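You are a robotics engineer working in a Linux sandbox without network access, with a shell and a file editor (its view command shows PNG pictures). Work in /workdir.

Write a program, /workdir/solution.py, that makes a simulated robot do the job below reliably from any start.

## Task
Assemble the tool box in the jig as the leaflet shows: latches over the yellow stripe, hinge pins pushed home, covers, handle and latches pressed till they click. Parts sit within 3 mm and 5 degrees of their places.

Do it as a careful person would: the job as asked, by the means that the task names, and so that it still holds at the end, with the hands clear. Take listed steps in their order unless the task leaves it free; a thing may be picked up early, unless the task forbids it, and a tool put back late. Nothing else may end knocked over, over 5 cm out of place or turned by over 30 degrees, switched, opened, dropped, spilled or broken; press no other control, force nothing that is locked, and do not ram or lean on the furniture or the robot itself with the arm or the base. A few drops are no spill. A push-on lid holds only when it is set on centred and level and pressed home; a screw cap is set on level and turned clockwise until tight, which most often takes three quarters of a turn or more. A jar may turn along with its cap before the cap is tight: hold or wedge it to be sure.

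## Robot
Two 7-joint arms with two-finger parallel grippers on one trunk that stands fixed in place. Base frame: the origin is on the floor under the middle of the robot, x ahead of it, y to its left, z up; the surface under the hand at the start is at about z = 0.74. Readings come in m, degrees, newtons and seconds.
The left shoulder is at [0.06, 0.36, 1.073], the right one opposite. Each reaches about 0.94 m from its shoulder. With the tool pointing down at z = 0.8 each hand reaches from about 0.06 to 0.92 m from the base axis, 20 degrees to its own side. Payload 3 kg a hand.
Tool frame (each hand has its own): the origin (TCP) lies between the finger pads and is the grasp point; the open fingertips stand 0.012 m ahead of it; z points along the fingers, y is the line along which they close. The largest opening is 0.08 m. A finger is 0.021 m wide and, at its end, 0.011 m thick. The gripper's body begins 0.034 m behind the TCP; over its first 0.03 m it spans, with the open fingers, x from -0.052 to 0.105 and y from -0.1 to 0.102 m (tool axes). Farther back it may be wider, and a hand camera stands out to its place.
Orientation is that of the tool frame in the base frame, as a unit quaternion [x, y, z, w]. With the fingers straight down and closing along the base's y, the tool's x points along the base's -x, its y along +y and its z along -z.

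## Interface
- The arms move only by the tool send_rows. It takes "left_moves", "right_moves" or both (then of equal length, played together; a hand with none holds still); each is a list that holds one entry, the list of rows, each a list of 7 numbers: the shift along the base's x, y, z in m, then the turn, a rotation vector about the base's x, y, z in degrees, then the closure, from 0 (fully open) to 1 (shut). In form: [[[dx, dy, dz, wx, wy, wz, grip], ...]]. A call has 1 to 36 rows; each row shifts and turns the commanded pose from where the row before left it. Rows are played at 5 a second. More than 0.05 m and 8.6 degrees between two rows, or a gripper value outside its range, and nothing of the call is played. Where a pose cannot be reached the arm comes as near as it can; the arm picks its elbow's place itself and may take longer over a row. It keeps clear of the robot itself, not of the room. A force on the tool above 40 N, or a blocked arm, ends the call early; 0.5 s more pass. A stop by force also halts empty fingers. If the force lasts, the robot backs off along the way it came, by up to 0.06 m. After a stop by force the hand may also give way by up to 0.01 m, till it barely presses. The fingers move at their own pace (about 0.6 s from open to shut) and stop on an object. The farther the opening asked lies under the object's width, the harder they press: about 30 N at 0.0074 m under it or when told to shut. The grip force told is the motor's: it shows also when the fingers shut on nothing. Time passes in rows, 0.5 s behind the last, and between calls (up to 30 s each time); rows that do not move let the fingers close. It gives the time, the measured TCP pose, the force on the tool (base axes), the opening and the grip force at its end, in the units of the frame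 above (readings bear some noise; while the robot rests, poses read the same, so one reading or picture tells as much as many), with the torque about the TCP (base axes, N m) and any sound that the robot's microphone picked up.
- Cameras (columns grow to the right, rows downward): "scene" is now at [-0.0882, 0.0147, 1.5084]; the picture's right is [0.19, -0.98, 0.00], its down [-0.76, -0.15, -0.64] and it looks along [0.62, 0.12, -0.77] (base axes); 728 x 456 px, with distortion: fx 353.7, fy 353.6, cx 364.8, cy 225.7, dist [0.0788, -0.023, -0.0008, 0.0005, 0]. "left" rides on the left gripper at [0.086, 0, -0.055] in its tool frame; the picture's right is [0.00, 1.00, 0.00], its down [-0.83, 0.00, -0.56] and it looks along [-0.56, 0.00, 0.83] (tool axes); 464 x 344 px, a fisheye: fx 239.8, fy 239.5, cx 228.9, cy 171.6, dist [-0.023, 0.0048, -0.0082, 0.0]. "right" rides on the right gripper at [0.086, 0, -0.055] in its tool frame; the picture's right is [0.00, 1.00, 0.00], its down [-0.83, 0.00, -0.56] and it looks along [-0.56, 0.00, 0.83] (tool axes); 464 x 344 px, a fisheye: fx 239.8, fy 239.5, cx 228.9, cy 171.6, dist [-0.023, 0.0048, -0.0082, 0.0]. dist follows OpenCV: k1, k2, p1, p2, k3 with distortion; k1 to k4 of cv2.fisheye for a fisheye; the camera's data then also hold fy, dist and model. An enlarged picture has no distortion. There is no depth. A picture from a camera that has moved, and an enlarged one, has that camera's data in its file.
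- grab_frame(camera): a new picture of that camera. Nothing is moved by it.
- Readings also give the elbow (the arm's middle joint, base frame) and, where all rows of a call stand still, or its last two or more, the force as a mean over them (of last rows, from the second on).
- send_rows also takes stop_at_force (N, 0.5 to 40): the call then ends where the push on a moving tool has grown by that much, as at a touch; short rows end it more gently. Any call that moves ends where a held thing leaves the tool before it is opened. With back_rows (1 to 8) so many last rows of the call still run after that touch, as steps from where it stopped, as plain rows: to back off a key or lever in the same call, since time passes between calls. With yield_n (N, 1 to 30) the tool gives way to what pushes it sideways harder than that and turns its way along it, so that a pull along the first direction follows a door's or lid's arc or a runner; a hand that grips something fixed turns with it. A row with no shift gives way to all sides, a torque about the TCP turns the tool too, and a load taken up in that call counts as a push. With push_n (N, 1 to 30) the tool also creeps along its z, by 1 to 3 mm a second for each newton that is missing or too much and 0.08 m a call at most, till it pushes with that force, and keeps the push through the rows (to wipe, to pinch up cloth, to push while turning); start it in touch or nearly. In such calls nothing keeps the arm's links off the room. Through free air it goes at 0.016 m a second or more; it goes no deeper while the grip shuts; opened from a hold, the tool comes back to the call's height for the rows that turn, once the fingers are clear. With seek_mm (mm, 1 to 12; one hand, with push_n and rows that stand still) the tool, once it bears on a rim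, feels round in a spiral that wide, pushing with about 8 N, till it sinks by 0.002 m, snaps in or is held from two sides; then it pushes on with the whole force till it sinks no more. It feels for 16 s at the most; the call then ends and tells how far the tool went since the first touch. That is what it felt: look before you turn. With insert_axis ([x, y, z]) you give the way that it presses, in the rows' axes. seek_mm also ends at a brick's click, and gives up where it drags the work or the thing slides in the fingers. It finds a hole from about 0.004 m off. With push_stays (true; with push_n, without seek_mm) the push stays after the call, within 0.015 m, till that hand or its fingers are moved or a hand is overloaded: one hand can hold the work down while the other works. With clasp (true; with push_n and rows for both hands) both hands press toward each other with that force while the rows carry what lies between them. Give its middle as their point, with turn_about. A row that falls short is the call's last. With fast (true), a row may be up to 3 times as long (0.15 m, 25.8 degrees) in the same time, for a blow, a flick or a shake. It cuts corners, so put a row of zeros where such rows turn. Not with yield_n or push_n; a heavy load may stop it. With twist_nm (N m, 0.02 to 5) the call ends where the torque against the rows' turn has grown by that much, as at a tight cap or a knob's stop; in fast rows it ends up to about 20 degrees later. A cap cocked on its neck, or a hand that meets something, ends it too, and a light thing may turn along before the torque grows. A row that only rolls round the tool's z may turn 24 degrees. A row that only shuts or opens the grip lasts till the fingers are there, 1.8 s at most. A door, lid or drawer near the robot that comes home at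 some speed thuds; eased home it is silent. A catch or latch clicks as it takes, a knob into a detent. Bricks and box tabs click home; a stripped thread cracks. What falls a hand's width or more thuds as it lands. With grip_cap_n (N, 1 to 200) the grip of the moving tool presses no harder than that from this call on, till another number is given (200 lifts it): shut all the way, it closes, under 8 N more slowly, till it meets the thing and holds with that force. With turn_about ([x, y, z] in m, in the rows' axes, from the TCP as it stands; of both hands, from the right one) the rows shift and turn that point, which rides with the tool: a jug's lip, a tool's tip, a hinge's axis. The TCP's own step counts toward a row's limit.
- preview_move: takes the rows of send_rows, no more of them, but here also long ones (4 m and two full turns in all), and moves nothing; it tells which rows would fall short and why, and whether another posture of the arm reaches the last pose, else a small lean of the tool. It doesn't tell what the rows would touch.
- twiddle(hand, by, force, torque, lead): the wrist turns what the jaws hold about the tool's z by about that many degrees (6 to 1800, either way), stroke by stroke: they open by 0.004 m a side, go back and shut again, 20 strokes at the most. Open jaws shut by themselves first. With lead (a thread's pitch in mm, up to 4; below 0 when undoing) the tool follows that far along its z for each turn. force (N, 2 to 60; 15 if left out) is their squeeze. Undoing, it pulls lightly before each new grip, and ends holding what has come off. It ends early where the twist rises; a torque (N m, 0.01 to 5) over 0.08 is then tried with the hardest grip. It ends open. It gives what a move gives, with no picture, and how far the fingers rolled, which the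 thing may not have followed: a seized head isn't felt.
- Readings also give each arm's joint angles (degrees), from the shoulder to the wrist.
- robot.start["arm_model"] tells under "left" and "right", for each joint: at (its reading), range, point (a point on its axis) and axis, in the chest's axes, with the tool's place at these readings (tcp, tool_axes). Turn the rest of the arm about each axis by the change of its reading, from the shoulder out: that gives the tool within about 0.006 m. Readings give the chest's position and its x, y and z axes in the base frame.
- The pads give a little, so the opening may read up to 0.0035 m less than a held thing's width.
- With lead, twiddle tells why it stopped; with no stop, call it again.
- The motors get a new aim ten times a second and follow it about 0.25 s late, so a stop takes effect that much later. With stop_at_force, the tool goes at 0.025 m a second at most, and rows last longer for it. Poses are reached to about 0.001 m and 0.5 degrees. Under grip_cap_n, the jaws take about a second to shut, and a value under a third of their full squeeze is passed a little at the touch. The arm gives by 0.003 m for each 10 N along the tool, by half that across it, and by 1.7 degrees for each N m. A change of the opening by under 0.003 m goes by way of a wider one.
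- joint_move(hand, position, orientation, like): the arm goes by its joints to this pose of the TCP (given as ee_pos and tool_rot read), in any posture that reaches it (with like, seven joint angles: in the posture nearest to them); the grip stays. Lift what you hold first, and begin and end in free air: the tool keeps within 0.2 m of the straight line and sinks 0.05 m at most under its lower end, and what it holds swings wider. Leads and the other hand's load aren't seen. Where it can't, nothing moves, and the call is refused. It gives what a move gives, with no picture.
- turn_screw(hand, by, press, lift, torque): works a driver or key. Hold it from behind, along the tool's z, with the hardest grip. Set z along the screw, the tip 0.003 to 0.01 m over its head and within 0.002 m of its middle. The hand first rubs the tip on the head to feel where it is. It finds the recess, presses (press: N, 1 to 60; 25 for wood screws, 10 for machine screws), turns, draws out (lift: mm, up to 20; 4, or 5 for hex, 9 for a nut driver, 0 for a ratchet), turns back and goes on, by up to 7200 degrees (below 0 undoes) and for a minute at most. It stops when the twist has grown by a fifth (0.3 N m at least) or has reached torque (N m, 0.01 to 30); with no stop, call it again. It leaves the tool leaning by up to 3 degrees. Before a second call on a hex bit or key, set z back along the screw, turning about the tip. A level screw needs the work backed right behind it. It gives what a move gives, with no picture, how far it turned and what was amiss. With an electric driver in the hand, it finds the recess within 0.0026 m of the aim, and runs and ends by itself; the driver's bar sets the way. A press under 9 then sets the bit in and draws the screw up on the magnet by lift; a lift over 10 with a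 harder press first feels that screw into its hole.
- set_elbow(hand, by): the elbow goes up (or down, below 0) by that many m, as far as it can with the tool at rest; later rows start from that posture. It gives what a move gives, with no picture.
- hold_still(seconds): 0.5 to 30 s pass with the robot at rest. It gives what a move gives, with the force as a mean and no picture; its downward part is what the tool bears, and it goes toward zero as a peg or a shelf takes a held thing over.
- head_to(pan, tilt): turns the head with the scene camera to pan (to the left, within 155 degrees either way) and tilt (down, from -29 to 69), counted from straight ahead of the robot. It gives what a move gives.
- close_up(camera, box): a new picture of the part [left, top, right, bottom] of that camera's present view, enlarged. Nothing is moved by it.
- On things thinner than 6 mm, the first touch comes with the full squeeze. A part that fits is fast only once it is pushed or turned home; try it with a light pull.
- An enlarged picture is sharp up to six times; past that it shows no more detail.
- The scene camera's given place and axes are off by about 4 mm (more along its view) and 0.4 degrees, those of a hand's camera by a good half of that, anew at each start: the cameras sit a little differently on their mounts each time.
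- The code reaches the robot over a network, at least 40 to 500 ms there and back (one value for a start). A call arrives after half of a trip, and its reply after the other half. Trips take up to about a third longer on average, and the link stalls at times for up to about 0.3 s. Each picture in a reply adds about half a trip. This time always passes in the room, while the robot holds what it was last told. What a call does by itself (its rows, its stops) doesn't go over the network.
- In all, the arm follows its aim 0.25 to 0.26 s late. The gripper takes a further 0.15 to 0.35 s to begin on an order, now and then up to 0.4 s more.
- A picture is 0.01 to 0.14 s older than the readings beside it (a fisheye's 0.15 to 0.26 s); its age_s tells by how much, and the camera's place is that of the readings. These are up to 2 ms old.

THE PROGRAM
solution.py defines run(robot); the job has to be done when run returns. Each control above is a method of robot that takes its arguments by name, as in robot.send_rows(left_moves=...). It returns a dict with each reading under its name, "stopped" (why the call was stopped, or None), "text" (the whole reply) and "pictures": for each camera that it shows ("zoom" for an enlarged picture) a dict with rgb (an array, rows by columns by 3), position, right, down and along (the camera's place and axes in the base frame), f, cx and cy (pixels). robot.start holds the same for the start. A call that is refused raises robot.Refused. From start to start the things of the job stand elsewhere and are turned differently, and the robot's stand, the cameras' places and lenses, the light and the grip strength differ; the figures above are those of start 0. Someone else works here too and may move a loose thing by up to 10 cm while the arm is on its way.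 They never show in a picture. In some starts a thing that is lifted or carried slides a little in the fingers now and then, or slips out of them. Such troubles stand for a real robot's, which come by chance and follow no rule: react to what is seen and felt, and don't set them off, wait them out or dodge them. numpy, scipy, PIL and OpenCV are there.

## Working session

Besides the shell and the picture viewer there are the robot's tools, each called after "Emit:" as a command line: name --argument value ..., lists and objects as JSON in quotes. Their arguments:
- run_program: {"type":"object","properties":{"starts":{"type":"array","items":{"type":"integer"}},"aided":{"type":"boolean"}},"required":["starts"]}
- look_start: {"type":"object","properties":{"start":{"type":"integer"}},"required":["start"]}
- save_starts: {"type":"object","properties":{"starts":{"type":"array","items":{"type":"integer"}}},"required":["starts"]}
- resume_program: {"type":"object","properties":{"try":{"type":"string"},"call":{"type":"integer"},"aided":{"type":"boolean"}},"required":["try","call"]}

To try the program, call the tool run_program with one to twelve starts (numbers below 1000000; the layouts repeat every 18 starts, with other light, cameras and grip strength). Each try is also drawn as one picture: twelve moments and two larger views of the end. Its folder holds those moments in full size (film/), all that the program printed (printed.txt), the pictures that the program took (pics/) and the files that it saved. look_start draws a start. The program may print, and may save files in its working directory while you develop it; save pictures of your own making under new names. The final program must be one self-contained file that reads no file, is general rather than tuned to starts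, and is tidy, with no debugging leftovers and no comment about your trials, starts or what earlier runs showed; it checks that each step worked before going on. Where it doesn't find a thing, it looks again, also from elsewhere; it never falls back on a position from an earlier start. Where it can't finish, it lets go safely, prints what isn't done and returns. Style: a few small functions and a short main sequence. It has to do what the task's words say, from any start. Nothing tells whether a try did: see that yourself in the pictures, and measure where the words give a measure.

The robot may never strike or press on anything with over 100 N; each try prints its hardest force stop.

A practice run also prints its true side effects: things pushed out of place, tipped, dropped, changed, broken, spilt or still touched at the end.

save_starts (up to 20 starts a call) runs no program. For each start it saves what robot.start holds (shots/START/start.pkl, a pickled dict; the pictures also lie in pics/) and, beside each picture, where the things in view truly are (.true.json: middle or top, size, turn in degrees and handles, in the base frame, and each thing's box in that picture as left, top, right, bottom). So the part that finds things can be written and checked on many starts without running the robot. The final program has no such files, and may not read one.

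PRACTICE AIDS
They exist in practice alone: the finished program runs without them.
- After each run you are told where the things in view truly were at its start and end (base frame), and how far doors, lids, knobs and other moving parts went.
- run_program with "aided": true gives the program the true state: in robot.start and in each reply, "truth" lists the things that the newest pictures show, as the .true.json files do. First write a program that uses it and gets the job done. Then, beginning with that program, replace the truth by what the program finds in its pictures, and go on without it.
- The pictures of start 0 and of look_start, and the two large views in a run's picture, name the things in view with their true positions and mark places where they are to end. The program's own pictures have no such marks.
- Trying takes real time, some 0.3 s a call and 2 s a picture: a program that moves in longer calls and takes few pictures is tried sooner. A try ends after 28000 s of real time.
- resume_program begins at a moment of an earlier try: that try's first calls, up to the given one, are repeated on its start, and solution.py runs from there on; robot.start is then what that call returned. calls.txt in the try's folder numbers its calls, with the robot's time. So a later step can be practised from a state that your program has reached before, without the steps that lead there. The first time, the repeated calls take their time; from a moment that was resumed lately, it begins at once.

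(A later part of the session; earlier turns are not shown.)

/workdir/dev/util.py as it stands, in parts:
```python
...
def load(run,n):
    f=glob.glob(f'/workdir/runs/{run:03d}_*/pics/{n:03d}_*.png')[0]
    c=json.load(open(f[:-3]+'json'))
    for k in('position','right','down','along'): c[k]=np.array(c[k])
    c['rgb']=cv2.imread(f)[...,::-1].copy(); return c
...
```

View /workdir/start0/pics/000_scene.png

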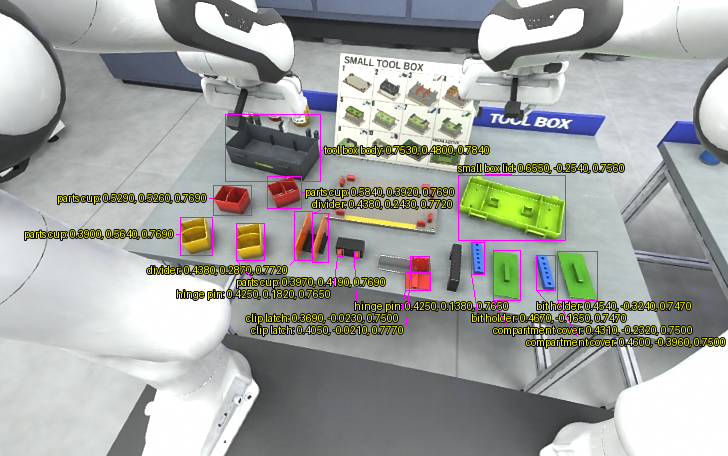

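```bash
cd /workdir; ls pics shots/0 shots/0/pics runs/008_start0 runs/008_start0/*; cat tr.py; cat shots/0/pics/*scene.true.json | head -c 2500; cat solution.py; cat dev/mont.py
```

```text
runs/008_start0/calls.txt
runs/008_start0/film.png
runs/008_start0/log.txt
runs/008_start0/printed.txt
runs/008_start0/solution.py

pics:
all0.png
all1.png
all2.png
m.png
m2.png
m3.png

runs/008_start0:
calls.txt
film
film.png
log.txt
pics
printed.txt
solution.py

runs/008_start0/film:
00_0s.png
01_7s.png
02_13s.png
03_25s.png
04_33s.png
05_44s.png
06_52s.png
07_60s.png
08_67s.png
09_79s.png
10_85s.png
11_90s.png

runs/008_start0/pics:
000_left.json
000_left.png
000_right.json
000_right.png
000_scene.json
000_scene.png

shots/0:
pics
start.pkl

shots/0/pics:
000_left.json
000_left.png
000_left.true.json
000_right.json
000_right.png
000_right.true.json
000_scene.json
000_scene.png
000_scene.true.json
import json,sys
for s in range(18):
    T={}
    seen=[]
    for c in ('scene','left','right'):
        for t in json.load(open(f'shots/{s}/pics/000_{c}.true.json'))['things']:
            k=(t['name'],tuple(t['centre']))
            if k not in seen:
                seen.append(k); T.setdefault(t['name'],[]).append(t)
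    print('start',s)
    for n in sys.argv[1:]:
        for k in T:
            if n in k: print('   ',k,[(t['centre'],t['yaw'],t['tilt']) for t in T[k]])
    if s==0 or len(sys.argv)==1: print(sorted(T))
{"time_s": 0.0, "things": [{"name": "tool box body", "centre": [0.753, 0.48, 0.784], "size": [0.26, 0.157, 0.089], "yaw": -99.0, "tilt": 0, "foot_top_z": [0.74, 0.829], "box": [225, 114, 320, 181]}, {"name": "small box lid", "centre": [0.655, -0.254, 0.756], "size": [0.26, 0.16, 0.032], "yaw": -103.0, "tilt": 0, "foot_top_z": [0.74, 0.772], "box": [458, 175, 565, 240]}, {"name": "divider", "centre": [0.438, 0.287, 0.772], "size": [0.003, 0.123, 0.056], "yaw": -90.0, "tilt": 0, "foot_top_z": [0.744, 0.8], "box": [294, 211, 312, 260]}, {"name": "divider", "centre": [0.438, 0.243, 0.772], "size": [0.003, 0.123, 0.056], "yaw": -90.0, "tilt": 0, "foot_top_z": [0.744, 0.8], "box": [312, 213, 328, 262]}, {"name": "parts cup", "centre": [0.39, 0.564, 0.769], "size": [0.076, 0.06, 0.058], "yaw": -149.0, "tilt": 0, "foot_top_z": [0.74, 0.798], "box": [180, 217, 212, 255]}, {"name": "parts cup", "centre": [0.397, 0.419, 0.769], "size": [0.076, 0.06, 0.058], "yaw": 24.0, "tilt": 0, "foot_top_z": [0.74, 0.798], "box": [236, 223, 264, 260]}, {"name": "parts cup", "centre": [0.529, 0.526, 0.769], "size": [0.076, 0.06, 0.058], "yaw": -91.0, "tilt": 0, "foot_top_z": [0.74, 0.798], "box": [213, 185, 251, 215]}, {"name": "parts cup", "centre": [0.584, 0.392, 0.769], "size": [0.076, 0.06, 0.058], "yaw": -51.0, "tilt": 0, "foot_top_z": [0.74, 0.798], "box": [267, 176, 301, 208]}, {"name": "hinge pin", "centre": [0.425, 0.182, 0.765], "size": [0.011, 0.011, 0.052], "yaw": -90.0, "tilt": 90, "foot_top_z": [0.76, 0.771], "box": [337, 249, 343, 256]}, {"name": "bit holder", "centre": [0.454, -0.324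, 0.747], "size": [0.022, 0.092, 0.014], "yaw": -85.0, "tilt": 0, "foot_top_z": [0.74, 0.754], "box": [536, 255, 555, 290]}, {"name": "hinge pin", "centre": [0.425, 0.138, 0.765], "size": [0.011, 0.011, 0.052], "yaw": -90.0, "tilt": 90, "foot_top_z": [0.76, 0.771], "box": [354, 251, 359, 258]}, {"name": "bit holder", "centre": [0.467, -0.165, 0.747], "size": [0.022, 0.092, 0.014], "yaw": -86.0, "tilt": 0, "foot_top_z": [0.74, 0.754], "box": [471, 242, 484, 274]}, {"name": "compartment cover", "centre": [0.431, -0.232, 0.75], "size": [0.059, 0.129, 0.021], "yaw": -92.0, "tilt": 0, "foot_top_z": [0.74, 0.761], "box": [493, 250, 520, 300]}, {"name": "clip latch", "centre": [0.369, -0.023, 0.75], "size": [0.04, 0.014, 0.06], "yaw": -176.0, "tilt": 90, "foot_top_z": [0.74, 0.759], "box": [405, 272, 430, 290]}, {"name": "compartment cover", "centre": [0.46, -0.396, 0.75], "size": [0.059, 0.129import time
import numpy as np, cv2
from scipy.spatial.transform import Rotation as Rot
DOWN = Rot.from_quat([0,1,0,0])
def down(yaw=0, pitch=0, roll=0):
    return Rot.from_euler('z',yaw,degrees=True)*Rot.from_euler('x',roll,degrees=True)*Rot.from_euler('y',pitch,degrees=True)*DOWN
class Dev:
    def __init__(s, robot):
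        s.r=robot; s.last=robot.start
        s.p={h:np.array(robot.start[h+'_ee_pos'],float) for h in('left','right')}
        s.R={h:Rot.from_quat(robot.start[h+'_tool_rot']) for h in('left','right')}
        s.g={'left':0.,'right':0.}
    def go(s,h,p=None,R=None,g=None,step=0.045,**kw):
        p=s.p[h] if p is None else np.array(p,float); R=s.R[h] if R is None else R
        if g is not None: s.g[h]=g
        d=p-s.p[h]; w=(R*s.R[h].inv()).as_rotvec(degrees=True)
        n=int(max(1,np.ceil(np.linalg.norm(d)/step),np.ceil(np.linalg.norm(w)/8.4)))
        rows=[[*(d/n),*(w/n),s.g[h]] for _ in range(n)]
        rows=[[float(x) for x in r] for r in rows]
        t=time.time()
        r=s.r.send_rows(**{h+'_moves':[rows]},**kw)
        s.p[h]=p; s.R[h]=R; s.last=r
        log(h,'to',p.round(4),'got',r[h+'_ee_pos'],'rot err',(Rot.from_quat(r[h+'_tool_rot'])*R.inv()).as_rotvec(degrees=True).round(2),r['stopped'],'real',round(time.time()-t,2),list(r.get('pictures',{})))
        return r
    def zoom(s,cam,P,half):
        """close up round point P with half width in px"""
        c=s.campose(cam); u,v=proj(c,np.array(P))
        W,H=(728,456) if cam=='scene' else (464,344)
        hh=half*H/W
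        box=[int(max(0,u-half)),int(max(0,v-hh)),int(min(W,u+half)),int(min(H,v+hh))]
        t=time.time()
        r=s.r.close_up(camera=cam,box=box)
        log('zoom',cam,box,r['text'],round(time.time()-t,2))
        return r
    def campose(s,cam):
        c=dict(s.r.start['pictures'][cam])
        if cam!='scene':
            R0=Rot.from_quat(s.r.start[cam+'_tool_rot']); p0=np.array(s.r.start[cam+'_ee_pos'])
            R1=Rot.from_quat(s.last[cam+'_tool_rot']); p1=np.array(s.last[cam+'_ee_pos'])
            D=R1*R0.inv()
            c['position']=p1+D.apply(c['position']-p0)
            for k in('right','down','along'): c[k]=D.apply(c[k])
        return c
def proj(c,P):
    d=P-c['position']; x,y,z=d@c['right'],d@c['down'],d@c['along']
    if c.get('model')=='fisheye':
        r=np.hypot(x,y)+1e-12; th=np.arctan2(r,z); k=c['dist']
        td=th*(1+k[0]*th**2+k[1]*th**4+k[2]*th**6+k[3]*th**8)
        return c['cx']+c['f']*td*x/r, c['cy']+c['fy']*td*y/r
    return c['cx']+c['f']*x/z, c['cy']+c['f']*y/z
CAM=np.array([0.086,0,-0.055]); ALONG=np.array([-0.5635,0,0.8262])
def lookpose(P,dist,az,el):
    R=down(az,-(55.7-el))
    c=np.array(P)-dist*R.apply(ALONG)
    return c-R.apply(CAM),R
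def view(d,h,P,dist,az,el,halves,via=True):
    p,R=lookpose(P,dist,az,el)
    if via and np.linalg.norm(p[:2]-d.p[h][:2])>0.02:
        z=max(p[2],d.p[h][2],0.88)
        if d.p[h][2]<z-0.005: d.go(h,[*d.p[h][:2],z])
        d.go(h,[p[0],p[1],z],R)
    d.go(h,p,R); d.last=d.r.hold_still(seconds=0.5)
    for hf in halves:
        if np.isscalar(hf): d.zoom(h,P,hf)
        else: d.zoom(h,hf[0],hf[1])
def log(*a):
    print(*a,file=open('log.txt','a'))
def run(robot):
    np.set_printoptions(precision=2,suppress=True,linewidth=200)
    d=Dev(robot)
    def S(tag,h,rows,**kw):
        r=robot.send_rows(**{h+'_moves':[[[float(x) for x in q] for q in rows]]},**kw)
        extra={k:v for k,v in r.items() if not k.startswith(('left','right','chest','head','text','pictures','t','stopped'))}
        log('##',tag,r['t'],(np.array(r[h+'_ee_pos'])*1000).round(1),r[h+'_force'],r[h+'_width'],r['stopped'],extra)
        return r
    Z=[0,0,0,0,0,0,1]
    for h,p in(('right',[0.53,-0.07,0.79]),('left',[0.53,0.10,0.79])):
        d.go(h,[p[0],p[1],0.95],down(),g=1); d.go(h,p)
        S('start',h,[Z])
        r=S('touch',h,[[0,0,-0.005,0,0,0,1]]*12,stop_at_force=3)
        S('zero',h,[Z]*3)
        S('in2',h,[[0,0,-0.001,0,0,0,1]]*2)
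        S('zero',h,[Z]*3)
        S('in2',h,[[0,0,-0.001,0,0,0,1]]*2)
        S('zero',h,[Z]*3)
        S('in2',h,[[0,0,-0.001,0,0,0,1]]*2)
        S('zero',h,[Z]*3)
        S('zero',h,[Z]*3)
        S('up10',h,[[0,0,0.002,0,0,0,1]]*5)
        r=S('push',h,[Z]*8,push_n=10)
        S('zero',h,[Z]*3)
        S('up10',h,[[0,0,0.002,0,0,0,1]]*5)
        if h=='right':
            r=S('seek',h,[Z]*3,push_n=10,seek_mm=3); log(r['text'].split('\n')[-2:])
            S('up10',h,[[0,0,0.002,0,0,0,1]]*5)
            r=robot.preview_move(right_moves=[[[0,0,0.1,0,0,0,1],[0.6,0,0,0,0,0,1]]]); log('##',{k:v for k,v in r.items() if k!='text'})
            r=robot.preview_move(right_moves=[[[0,0,0.1,0,0,0,1],[0.,0,0,0,0,90,1]]]); log('##',{k:v for k,v in r.items() if k!='text'})
            r=S('r0.04',h,[[0.00004,0,0.001,0,0,0,1]]*36)
            r=S('r0.04',h,[[0.00004,0,0.001,0,0,0,1]]*36)
            r=S('r0.04',h,[[0.00004,0,0.001,0,0,0,1]]*36)
            S('up',h,[[0,0,0.04,0,0,0,1]]*3)
            S('away',h,[[0,-0.04,0,0,0,0,1]]*9)
import sys
from PIL import Image, ImageDraw
out=sys.argv[1]; cols=int(sys.argv[2]); fs=sys.argv[3:]
rot=False; sc=1
ims=[]
for f in fs:
    if f=='-r': rot=True; continue
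    if f=='-n': rot=False; continue
    if f.startswith('-s'): sc=float(f[2:]); continue
    im=Image.open(f).convert('RGB')
    if rot: im=im.rotate(180)
    if sc!=1: im=im.resize((int(im.width*sc),int(im.height*sc)),Image.LANCZOS)
    ImageDraw.Draw(im).text((3,3),f.split('/')[-1][:-4],fill=(255,0,255))
    ims.append(im)
w=max(i.width for i in ims); h=max(i.height for i in ims)
W=Image.new('RGB',(w*cols,h*((len(ims)+cols-1)//cols)))
for k,i in enumerate(ims): W.paste(i,((k%cols)*w,(k//cols)*h))
W.save(out)
```

View /workdir/pics/all0.png

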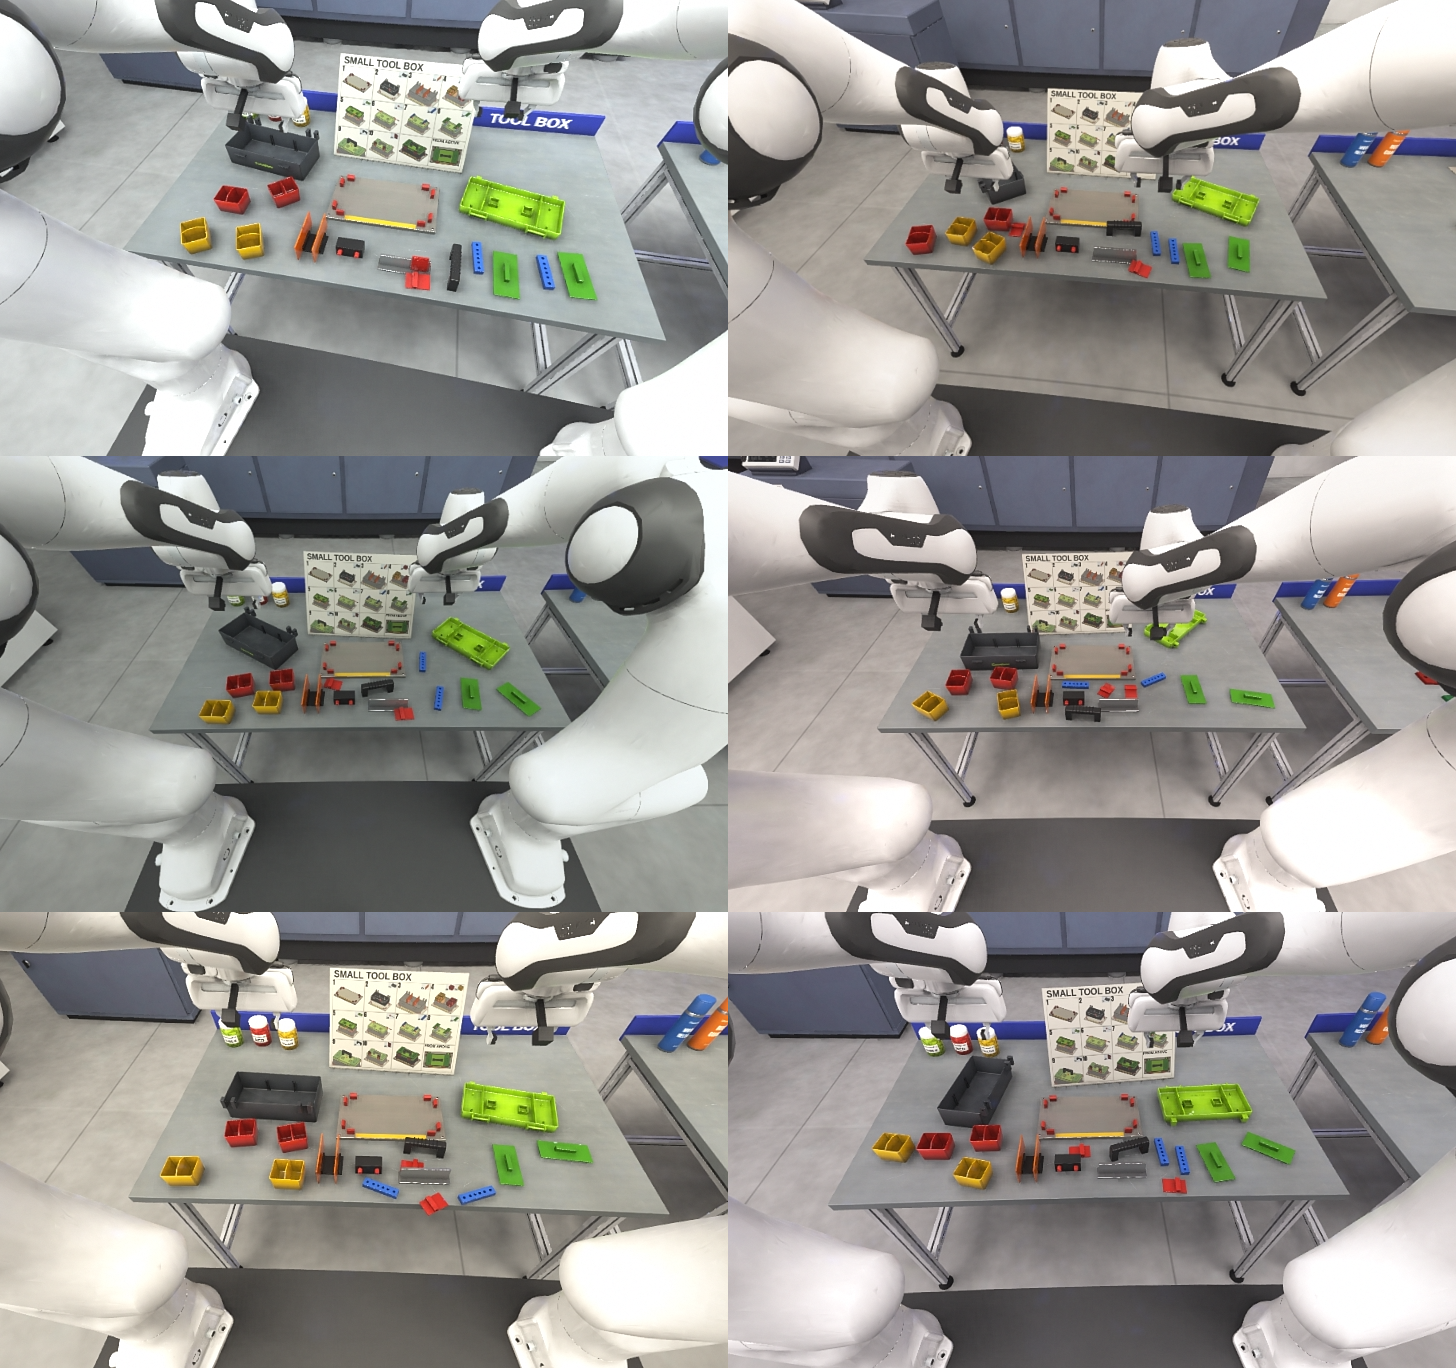

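```bash
cd /workdir; python -c "
import json
for s in range(18):
    T=json.load(open(f'shots/{s}/pics/000_scene.true.json'))['things']
    c=json.load(open(f'shots/{s}/pics/000_scene.json'))
    import pickle; st=pickle.load(open(f'shots/{s}/start.pkl','rb'))
    print(s,'cam',[round(x*1000) for x in c['position']],round(c['f']),st['head pan, tilt'],'L',st['left_ee_pos'],'R',st['right_ee_pos'])
    print('   ',' '.join('%s(%d,%d,%d%s)'%(t['name'].split()[-1][:4],t['centre'][0]*1000,t['centre'][1]*1000,t['yaw'],'' if t['tilt']==0 else ',t%d,z%d'%(t['tilt'],t['centre'][2]*1000)) for t in T if t['name'].split()[-1] in('body','lid','latch','pin','cover','holder','cup')))
print(st.keys()); print(st['arm_model'])
"; ls runs/002_start0/pics runs/003_start0/pics
```

```text
0 cam [-88, 15, 1508] 354 [10.9, 50.6] L [0.5197, 0.3632, 1.0476] R [0.6669, -0.1486, 1.0361]
    body(753,480,-99) lid(655,-254,-103) cup(390,564,-149) cup(397,419,24) cup(529,526,-91) cup(584,392,-51) pin(425,182,-90,t90,z765) hold(454,-324,-85) pin(425,138,-90,t90,z765) hold(467,-165,-86) cove(431,-232,-92) latc(369,-23,-176,t90,z750) cove(460,-396,94) latc(405,-21,-90,t1,z777)
1 cam [-82, 9, 1516] 329 [6.0, 45.1] L [0.5544, 0.3766, 0.99] R [0.5284, -0.0728, 1.0516]
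    body(891,481,36) lid(841,-314,-116) cup(595,492,-5) cup(536,384,159) cup(549,597,14) cup(658,396,-90) pin(575,182,-90,t90,z765) hold(623,-108,-86) pin(575,138,-90,t90,z765) hold(597,-162,-88) cove(571,-225,-86) latc(642,336,88,t90,z747) cove(608,-352,-102) latc(519,-61,160,t88,z750)
2 cam [-88, -1, 1506] 270 [-0.5, 52.0] L [0.5475, 0.3351, 1.0405] R [0.6444, -0.2384, 0.9857]
    body(692,390,-122) lid(694,-417,-135) cup(373,448,88) cup(407,302,-90) cup(477,407,-77) cup(497,273,-81) pin(425,82,-90,t90,z765) hold(600,-226,-98) pin(425,38,-90,t90,z765) hold(435,-257,-105) cove(455,-368,-99) latc(499,104,166,t90,z747) cove(433,-516,122) latc(373,-134,-175,t91,z750)
3 cam [-84, 0, 1512] 297 [-0.1, 48.0] L [0.4837, 0.3121, 1.0932] R [0.5274, -0.1428, 1.0358]
    body(747,329,-88) lid(927,-348,137) cup(493,503,-119) cup(498,264,16) cup(594,446,2) cup(612,300,-99) pin(525,82,-90,t90,z765) hold(598,57,-2) pin(525,38,-90,t90,z765) hold(623,-217,28) cove(582,-345,-89) latc(578,-50,-123,t90,z747) cove(542,-526,-11) latc(573,-133,90,t90,z747)
4 cam [-87, 2, 1508] 344 [1.7, 51.3] L [0.566, 0.2648, 1.0852] R [0.5284, -0.2832, 1.0845]
    body(656,296,87) lid(660,-399,-102) cup(391,477,-88) cup(388,213,-92) cup(521,364,-82) cup(510,222,-74) pin(425,32,-90,t90,z765) hold(357,-261,-160) pin(425,-12,-90,t90,z765) hold(368,-22,158) cove(454,-358,-93) latc(437,-106,-9,t89,z750) cove(503,-517,174) latc(331,-153,-150,t90,z747)
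5 cam [-85, -1, 1511] 346 [-0.8, 48.8] L [0.583, 0.2691, 1.0903] R [0.5919, -0.1881, 1.0584]
    body(760,347,169) lid(705,-356,92) cup(538,534,-101) cup(445,302,-104) cup(540,423,-92) cup(567,291,-89) pin(475,82,-90,t90,z765) hold(522,-201,-86) pin(475,38,-90,t90,z765) hold(491,-254,-90) cove(485,-342,-81) latc(530,29,3,t90,z747) cove(530,-500,-35) latc(410,-220,-5,t90,z747)
6 cam [-84, 0, 1513] 317 [0.4, 47.1] L [0.5129, 0.2686, 1.0004] R [0.6118, -0.2959, 1.0516]
    body(709,268,-105) lid(761,-487,-111) cup(487,455,-174) cup(450,220,-14) cup(454,352,-79) cup(548,238,-89) pin(475,32,-90,t90,z765) hold(553,-252,-112) pin(475,-12,-90,t90,z765) hold(488,-326,-89) cove(519,-386,-91) latc(526,-162,-174,t90,z747) cove(545,-521,-38) latc(564,-21,-112,t103,z756)
7 cam [-86, 8, 1511] 286 [5.4, 48.9] L [0.4174, 0.3004, 1.0581] R [0.5161, -0.1388, 1.0563]
    body(668,456,-79) lid(690,-343,169) cup(444,452,171) cup(405,323,-109) cup(442,589,38) cup(506,310,-98) pin(425,132,-90,t90,z765) hold(531,-160,-80) pin(425,88,-90,t90,z765) hold(417,-192,84) cove(439,-286,-86) latc(683,-181,-30,t90,z747) cove(421,-426,142) latc(373,-11,165,t88,z750)
8 cam [-85, -6, 1512] 271 [-4.3, 48.3] L [0.5381, 0.3, 1.0448] R [0.6131, -0.2981, 1.054]
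    body(808,328,-76) lid(788,-432,79) cup(599,501,-98) cup(529,292,-29) cup(615,400,-78) cup(638,265,-108) pin(575,82,-90,t90,z765) hold(576,-213,90) pin(575,38,-90,t90,z765) hold(582,-284,-87) cove(582,-356,-86) latc(742,-163,-28,t105,z757) cove(583,-493,108) latc(596,-122,-23,t88,z750)
9 cam [-84, 11, 1514] 376 [7.6, 46.5] L [0.5048, 0.3494, 1.0487] R [0.5503, -0.0373, 1.0633]
    body(787,496,68) lid(718,-221,-90) cup(557,648,-147) cup(504,414,-179) cup(549,511,-126) cup(609,403,-79) pin(525,182,-90,t90,z765) hold(514,102,89) pin(525,138,-90,t90,z765) hold(544,-162,-102) cove(545,-262,-79) latc(517,-87,-6,t90,z747) cove(630,-416,94) latc(474,4,-12,t92,z750)
10 cam [-83, -3, 1514] 276 [-2.0, 46.2] L [0.6727, 0.1738, 1.0358] R [0.4917, -0.2473, 1.0798]
    body(802,258,-95) lid(772,-420,-91) cup(570,431,-29) cup(546,279,8) cup(647,317,-106) cup(645,215,-86) pin(575,-18,-90,t90,z765) hold(585,-302,-108) pin(575,-62,-90,t90,z765) hold(590,-360,-87) cove(573,-438,-104) latc(748,-266,-89,t90,z755) cove(657,-657,58) latc(513,-57,-36,t90,z747)
11 cam [-89, 10, 1507] 298 [7.9, 51.7] L [0.4434, 0.3331, 1.0844] R [0.4831, -0.0455, 1.0054]
    body(692,537,98) lid(739,-279,-12) cup(410,598,8) cup(383,391,121) cup(523,522,-103) cup(550,351,-93) pin(425,182,-90,t90,z765) hold(514,-135,160) pin(425,138,-90,t90,z765) hold(534,-294,164) cove(413,-231,-91) latc(468,-16,38,t90,z747) cove(424,-371,147) latc(342,59,-83,t90,z747)
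12 cam [-88, 4, 1507] 306 [2.7, 51.3] L [0.5245, 0.4329, 1.0645] R [0.5931, -0.1091, 1.0183]
    body(715,418,138) lid(613,-259,-89) cup(462,453,-85) cup(393,335,-84) cup(444,584,78) cup(498,345,-61) pin(425,132,-90,t90,z765) hold(425,-124,116) pin(425,88,-90,t90,z765) hold(348,-113,-175) cove(465,-279,-172) latc(379,-266,93,t90,z747) cove(424,-455,129) latc(352,112,-87,t90,z747)
13 cam [-85, 9, 1512] 269 [6.3, 48.0] L [0.4652, 0.2329, 1.0402] R [0.5291, -0.1248, 1.0035]
    body(779,390,-89) lid(815,-239,-3) cup(493,500,-14) cup(493,317,-82) cup(616,505,-114) cup(645,324,-102) pin(525,132,-90,t90,z765) hold(506,-168,-90) pin(525,88,-90,t90,z765) hold(565,-207,-92) cove(589,-318,-100) latc(434,0,85,t90,z747) cove(694,-437,71) latc(632,-144,171,t90,z747)
14 cam [-84, -8, 1513] 345 [-5.7, 47.3] L [0.5105, 0.194, 1.0634] R [0.5565, -0.2123, 1.0631]
    body(729,303,-89) lid(819,-398,-83) cup(568,462,74) cup(493,285,-67) cup(589,345,-82) cup(595,236,-82) pin(525,32,-90,t90,z765) hold(522,-284,-47) pin(525,-12,-90,t90,z765) hold(464,-71,-173) cove(608,-390,-102) latc(824,-82,45,t99,z754) cove(519,-570,152) latc(808,-165,103,t87,z758)
15 cam [-85, -5, 1510] 266 [-3.6, 49.1] L [0.5853, 0.2347, 1.0867] R [0.553, -0.2413, 1.0892]
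    body(724,260,-85) lid(664,-373,-94) cup(434,310,-91) cup(451,197,179) cup(497,503,153) cup(570,319,-111) pin(475,32,-90,t90,z765) hold(488,-232,-83) pin(475,-12,-90,t90,z765) hold(504,-315,-79) cove(475,-394,-95) latc(539,-11,5,t90,z747) cove(468,-576,143) latc(405,-59,104,t85,z749)
16 cam [-85, -10, 1512] 296 [-7.6, 47.8] L [0.546, 0.1902, 1.0442] R [0.5999, -0.3136, 1.0183]
    body(815,286,69) lid(741,-478,179) cup(501,371,-79) cup(515,189,-64) cup(613,318,-104) cup(625,179,-101) pin(525,-18,-90,t90,z765) hold(576,-197,-149) pin(525,-62,-90,t90,z765) hold(574,-358,-84) cove(504,-423,93) latc(706,-300,-88,t90,z747) cove(540,-563,162) latc(450,-19,-101,t90,z747)
17 cam [-85, -1, 1511] 322 [-0.8, 48.5] L [0.6515, 0.2417, 1.0533] R [0.4862, -0.1865, 1.0061]
    body(805,333,-177) lid(715,-452,-81) cup(608,230,90) cup(532,492,165) cup(446,359,-107) cup(481,249,-150) pin(475,32,-90,t90,z765) hold(421,-17,-142) pin(475,-12,-90,t90,z765) hold(464,-556,-87) cove(468,-388,-88) latc(780,-211,29,t96,z753) cove(524,-483,-84) latc(560,-300,-125,t90,z747)
dict_keys(['stopped', 'text', 't', 'left_ee_pos', 'left_tool_rot', 'left_force', 'left_torque', 'left_width', 'left_grasp_force', 'left_joint angles', 'left_elbow', 'right_ee_pos', 'right_tool_rot', 'right_force', 'right_torque', 'right_width', 'right_grasp_force', 'right_joint angles', 'right_elbow', 'chest position', 'chest axes', 'head pan, tilt', 'pictures', 'arm_model'])
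{'left': {'at': [6.78, 10.36, 4.81, 107.89, -0.98, 61.79, 11.97], 'range': [[-164.0, 164.0], [-99.0, 99.0], [-164.0, 164.0], [6.0, 174.0], [-164.0, 164.0], [-33.0, 179.0], [-209.0, 119.0]], 'point': [[0.06, 0.36, 0.0], [0.06, 0.36, 0.0], [0.1164, 0.3533, 0.3108], [0.1959, 0.3369, 0.2961], [0.5654, 0.26, 0.1872], [0.5654, 0.26, 0.1872], [0.6515, 0.2417, 0.0802]], 'axis': [[0.0, 0.0, -1.0], [0.118, 0.993, 0.0], [-0.1785, 0.0212, -0.9837], [0.1996, 0.9798, -0.0151], [-0.862, 0.1829, 0.4727], [0.2075, 0.9782, 0.0], [0.0, 0.0, 1.0]], 'slides': [False, False, False, False, False, False, False], 'tcp': [0.6515, 0.2417, -0.0198], 'tool_axes': [[-1.0, 0.0, 0.0], [0.0, 1.0, 0.0], [0.0, 0.0, -1.0]]}, 'right': {'at': [16.51, -10.1, 5.56, 140.38, 1.28, 49.68, 21.16], 'range': [[-164.0, 164.0], [-99.0, 99.0], [-164.0, 164.0], [6.0, 174.0], [-164.0, 164.0], [-33.0, 179.0], [-209.0, 119.0]], 'point': [[0.06, -0.36, 0.0], [0.06, -0.36, 0.0], [0.0069, -0.3757, 0.3111], [0.0821, -0.3451, 0.3255], [0.4042, -0.2184, 0.1399], [0.4042, -0.2184, 0.1399], [0.4863, -0.1866, 0.0329]], 'axis': [[0.0, 0.0, 1.0], [-0.2842, 0.9588, 0.0], [-0.1681, -0.0498, 0.9845], [-0.3744, 0.9271, -0.017], [0.711, 0.2753, -0.647], [-0.3611, 0.9325, 0.0], [0.0001, 0.0, -1.0]], 'slides': [False, False, False, False, False, False, False], 'tcp': [0.4863, -0.1866, -0.0671], 'tool_axes': [[-1.0, -0.0001, -0.0001], [-0.0001, 1.0, 0.0], [0.0001, 0.0, -1.0]]}}
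runs/002_start0/pics:
000_left.json
000_left.png
000_right.json
000_right.png
000_scene.json
000_scene.png
001_zoom.json
001_zoom.png
002_zoom.json
002_zoom.png
003_zoom.json
003_zoom.png
004_zoom.json
004_zoom.png
005_zoom.json
005_zoom.png
006_zoom.json
006_zoom.png
007_zoom.json
007_zoom.png

runs/003_start0/pics:
000_left.json
000_left.png
000_right.json
000_right.png
000_scene.json
000_scene.png
003_right.json
003_right.png
007_zoom.json
007_zoom.png
008_zoom.json
008_zoom.png
009_zoom.json
009_zoom.png
010_zoom.json
010_zoom.png
012_zoom.json
012_zoom.png
013_zoom.json
013_zoom.png
```

```bash
cd /workdir; cat dev/mount.py; for f in runs/004_start0/pics/000_right.json $(ls runs/004_start0/pics/*zoom.json | head -3) runs/002_start0/pics/000_scene.json runs/002_start0/pics/00[12]_zoom.json; do echo $f; cat $f | tr -d ' \n'; echo; done; head -12 runs/004_start0/log.txt | cut -c1-400; head -5 runs/004_start0/calls.txt | cut -c1-300; grep -n "close_up" runs/002_start0/calls.txt | cut -c1-200
```

```text
import pickle, numpy as np, cv2
from scipy.spatial.transform import Rotation as Rot
np.set_printoptions(precision=4,suppress=True,linewidth=200)
tiles=[]
for s in range(18):
    d=pickle.load(open(f'shots/{s}/start.pkl','rb'))
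    for h in('left','right'):
        c=d['pictures'][h]; R=Rot.from_quat(d[h+'_tool_rot'])
        if s<8: print(s,h,R.inv().apply(c['position']-d[h+'_ee_pos']),R.inv().apply(c['along']),R.inv().apply(c['right']),c['f'],c['cx'],c['cy'],d[h+'_ee_pos'],d[h+'_width'])
        # undistort to common pinhole
        u,v=np.meshgrid(np.arange(700.),np.arange(160.))
        x=(u-350)/560; y=(v+170)/560
        r=np.hypot(x,y); th=np.arctan(r); k=c['dist']; td=th*(1+k[0]*th**2+k[1]*th**4+k[2]*th**6+k[3]*th**8)
        im=cv2.remap(c['rgb'],(c['cx']+c['f']*td*x/r).astype('f4'),(c['cy']+c['fy']*td*y/r).astype('f4'),cv2.INTER_CUBIC)
        im[80,:]=(255,0,0); im[:,110]=(255,0,0); im[:,590]=(255,0,0)
        tiles.append(im)
    sc=d['pictures']['scene']
    if s<18: print('    scene',sc['position'],sc['f'],d['head pan, tilt'],d['chest position'])
cv2.imwrite('pics/m.png',np.vstack([np.hstack(tiles[2*i:2*i+2]) for i in range(6)])[...,::-1])
runs/004_start0/pics/000_right.json
{"position":[0.5813,-0.149,1.0912],"right":[0.0013,1.0,-0.0005],"down":[0.8262,-0.0008,0.5634],"along":[0.5634,-0.0012,-0.8262],"f":239.8,"cx":228.9,"cy":171.6,"fy":239.5,"dist":[-0.023,0.0048,-0.0082,0.0],"model":"fisheye","age_s":0.159}
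runs/004_start0/pics/006_zoom.json
{"position":[0.2381,-0.023,0.8583],"right":[0.0024,1.0,0.003],"down":[0.6432,-0.0039,0.7656],"along":[0.7657,0.0,-0.6432],"f":980.9,"cx":231.5,"cy":225.8,"age_s":0.162}
runs/004_start0/pics/012_zoom.json
{"position":[0.3408,-0.0226,0.9188],"right":[0.0011,1.0,0.0007],"down":[0.9848,-0.0012,0.1736],"along":[0.1736,0.0005,-0.9848],"f":979.8,"cx":235.6,"cy":243.0,"age_s":0.174}
runs/004_start0/pics/018_zoom.json
{"position":[0.4055,-0.1695,0.8621],"right":[-1.0,-0.0005,-0.0018],"down":[-0.0018,0.507,0.8619],"along":[0.0006,0.8619,-0.507],"f":820.2,"cx":231.6,"cy":226.5,"age_s":0.162}
runs/002_start0/pics/000_scene.json
{"position":[-0.0882,0.0147,1.5084],"right":[0.1895,-0.9819,0.0],"down":[-0.7584,-0.1463,-0.6351],"along":[0.6236,0.1203,-0.7724],"f":353.7,"cx":364.8,"cy":225.7,"fy":353.6,"dist":[0.0788,-0.023,-0.0008,0.0005,0],"model":"radial","age_s":0.029}
runs/002_start0/pics/001_zoom.json
{"position":[-0.0882,0.0147,1.5084],"right":[0.1895,-0.9819,0.0],"down":[-0.7584,-0.1463,-0.6351],"along":[0.6236,0.1203,-0.7724],"f":1262.9,"cx":222.3,"cy":632.5,"age_s":0.046}
runs/002_start0/pics/002_zoom.json
{"position":[-0.0882,0.0147,1.5084],"right":[0.1895,-0.9819,0.0],"down":[-0.7584,-0.1463,-0.6351],"along":[0.6236,0.1203,-0.7724],"f":1724.6,"cx":266.6,"cy":326.9,"age_s":0.046}
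1 1.6 s send_rows
2 4.0 s send_rows
3 6.1 s send_rows
4 7.6 s hold_still
5 8.0 s close_up
1:1 0.2 s close_up
2:2 0.8 s close_up
3:3 1.4 s close_up
4:4 2.0 s close_up
5:5 2.6 s close_up
6:6 3.2 s close_up
7:7 3.8 s close_uphead: cannot open 'runs/004_start0/log.txt' for reading: No such file or directory
```

```bash
cd /workdir; python dev/mont.py pics/m.png 2 runs/002_start0/pics/00[1-4]_zoom.png; cat runs/008_start0/log.txt | cut -c1-220 | head -50
```

```text
right to [ 0.53 -0.07  0.95] got [0.5299, -0.0751, 0.9473] rot err [ 0.   -0.11 -0.23] None real 1.17 []
right to [ 0.53 -0.07  0.79] got [0.5293, -0.0711, 0.79] rot err [ 0.    0.11 -0.11] None real 1.38 []
## start 4.3 [529.6 -71.4 789.7] [-0.1, 0.4, -1.2] 0.0 None {}
## touch 7.2 [530.2 -70.2 752. ] [-0.5, 0.8, 0.1] 0.0 stopped in row 10 (right hand): the force on the tool changed by as much as was asked; the commanded pose now lies on the row's line, as far along as the tool got {}
## zero 8.7 [530.2 -70.3 752. ] [0.4, 0.9, 0.2] 0.0 None {}
## in2 9.9 [530.3 -70.1 752. ] [-0.8, -1.1, 3.9] 0.0 None {}
## zero 11.4 [530.3 -70.1 752. ] [-1.7, -0.8, 4.3] 0.0 None {}
## in2 12.8 [530.3 -70.  752. ] [-3.7, -2.9, 12.2] 0.0 None {}
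## zero 14.3 [530.3 -70.  752. ] [-4.6, -2.7, 13.0] 0.0 None {}
## in2 15.6 [530.3 -70.  752. ] [-5.9, -4.4, 16.8] 0.0 None {}
## zero 17.1 [530.3 -70.  752. ] [-6.1, -3.6, 15.9] 0.0 None {}
## zero 18.6 [530.3 -70.  752. ] [-5.8, -3.6, 16.9] 0.0 None {}
## up10 20.5 [530.7 -70.  754.4] [-0.4, 1.0, -0.1] 0.0 None {}
## push 22.9 [530.7 -69.9 751.8] [-4.7, -3.1, 12.9] 0.0 None {}
## zero 24.4 [530.7 -69.9 751.8] [-3.3, -3.3, 11.6] 0.0 None {}
## up10 26.3 [530.7 -70.1 757.9] [0.0, -0.3, 0.0] 0.0 None {}
## seek 32.7 [527.1 -73.1 752.3] [-0.9, -4.6, 3.4] 0.0131 stopped in row 3 (right hand): the force on the tool passed its limit at 40 N (the readings are from after the stop); the commanded pose is now the measured one {
['stops so far: 1, the hardest at 40 N', 'stopped in row 3 (right hand): the force on the tool passed its limit at 40 N (the readings are from after the stop); the commanded pose is now the measured one']
## up10 34.5 [527.9 -72.3 762.8] [-0.3, 0.4, 0.5] 0.0001 None {'stops so far': '1, the hardest at 40 N'}
## {'stopped': None, 'right hand would fall short': 'row 2 (row 2: the arm is stretched; short by 0.312 m and 0.0 degrees; no clear posture reaches the last pose from here)', 'pictures': {}}
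## {'stopped': None, 'every row is in reach': '', 'pictures': {}}
## r0.04 43.5 [527.  -71.9 798.3] [0.3, 0.4, 0.1] 0.0001 None {'stops so far': '1, the hardest at 40 N'}
## r0.04 51.6 [527.7 -72.2 834.4] [-0.2, -0.4, -0.1] 0.0001 None {'stops so far': '1, the hardest at 40 N'}
## r0.04 59.7 [526.6 -71.4 869.9] [-0.4, -0.7, 0.1] 0.0001 None {'stops so far': '1, the hardest at 40 N'}
## up 61.2 [527.  -72.5 992.5] [0.4, -0.1, 0.2] 0.0001 None {'stops so far': '1, the hardest at 40 N'}
## away 63.9 [ 527.7 -434.8  989.1] [-0.4, -0.4, 0.3] 0.0001 None {'stops so far': '1, the hardest at 40 N'}
left to [0.53 0.1  0.95] got [0.5292, 0.0986, 0.9493] rot err [ 0.    0.11 -0.11] None real 1.35 []
left to [0.53 0.1  0.79] got [0.5291, 0.0987, 0.7864] rot err [ 0.    0.23 -0.11] None real 1.57 []
## start 69.2 [529.4  99.4 786.5] [0.1, 0.2, -0.5] 0.0 None {'stops so far': '1, the hardest at 40 N'}
## touch 71.5 [529.5 100.6 764.1] [0.1, -1.0, 0.8] 0.0 stopped in row 7 (left hand): the force on the tool changed by as much as was asked; the commanded pose now lies on the row's line, as far along as the tool got {'st
## zero 72.9 [529.5 100.5 764.1] [-0.3, -0.4, -0.4] 0.0 None {'stops so far': '1, the hardest at 40 N'}
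## in2 74.2 [529.6 100.3 764.1] [-1.9, 1.2, 5.0] 0.0 None {'stops so far': '1, the hardest at 40 N'}
## zero 75.8 [529.6 100.3 764.1] [-1.1, 0.3, 4.3] 0.0 None {'stops so far': '1, the hardest at 40 N'}
## in2 77.0 [529.6 100.3 764.1] [-3.8, 1.3, 9.9] 0.0 None {'stops so far': '1, the hardest at 40 N'}
## zero 78.6 [529.6 100.3 764.1] [-4.2, 3.0, 9.6] 0.0 None {'stops so far': '1, the hardest at 40 N'}
## in2 79.8 [529.6 100.3 764.1] [-4.1, 3.6, 12.9] 0.0 None {'stops so far': '1, the hardest at 40 N'}
## zero 81.3 [529.6 100.3 764.1] [-5.5, 3.1, 12.7] 0.0 None {'stops so far': '1, the hardest at 40 N'}
## zero 82.9 [529.6 100.3 764.1] [-3.8, 2.3, 12.7] 0.0 None {'stops so far': '1, the hardest at 40 N'}
## up10 84.7 [530.3 100.4 767.5] [-0.3, -0.7, -0.7] 0.0 None {'stops so far': '1, the hardest at 40 N'}
## push 86.1 [530.9 100.9 764. ] [0.3, 0.3, -0.4] 0.0141 stopped in row 3 (left hand): the force on the tool passed its limit at 40 N (the readings are from after the stop); the commanded pose is now the measured one {'s
## zero 87.6 [530.9 100.6 764. ] [-0.3, -0.2, -0.1] 0.0 None {'stops so far': '2, the hardest at 40 N'}
## up10 89.5 [531.5 100.7 774.9] [0.5, -1.1, -0.7] 0.0 None {'stops so far': '2, the hardest at 40 N'}
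```

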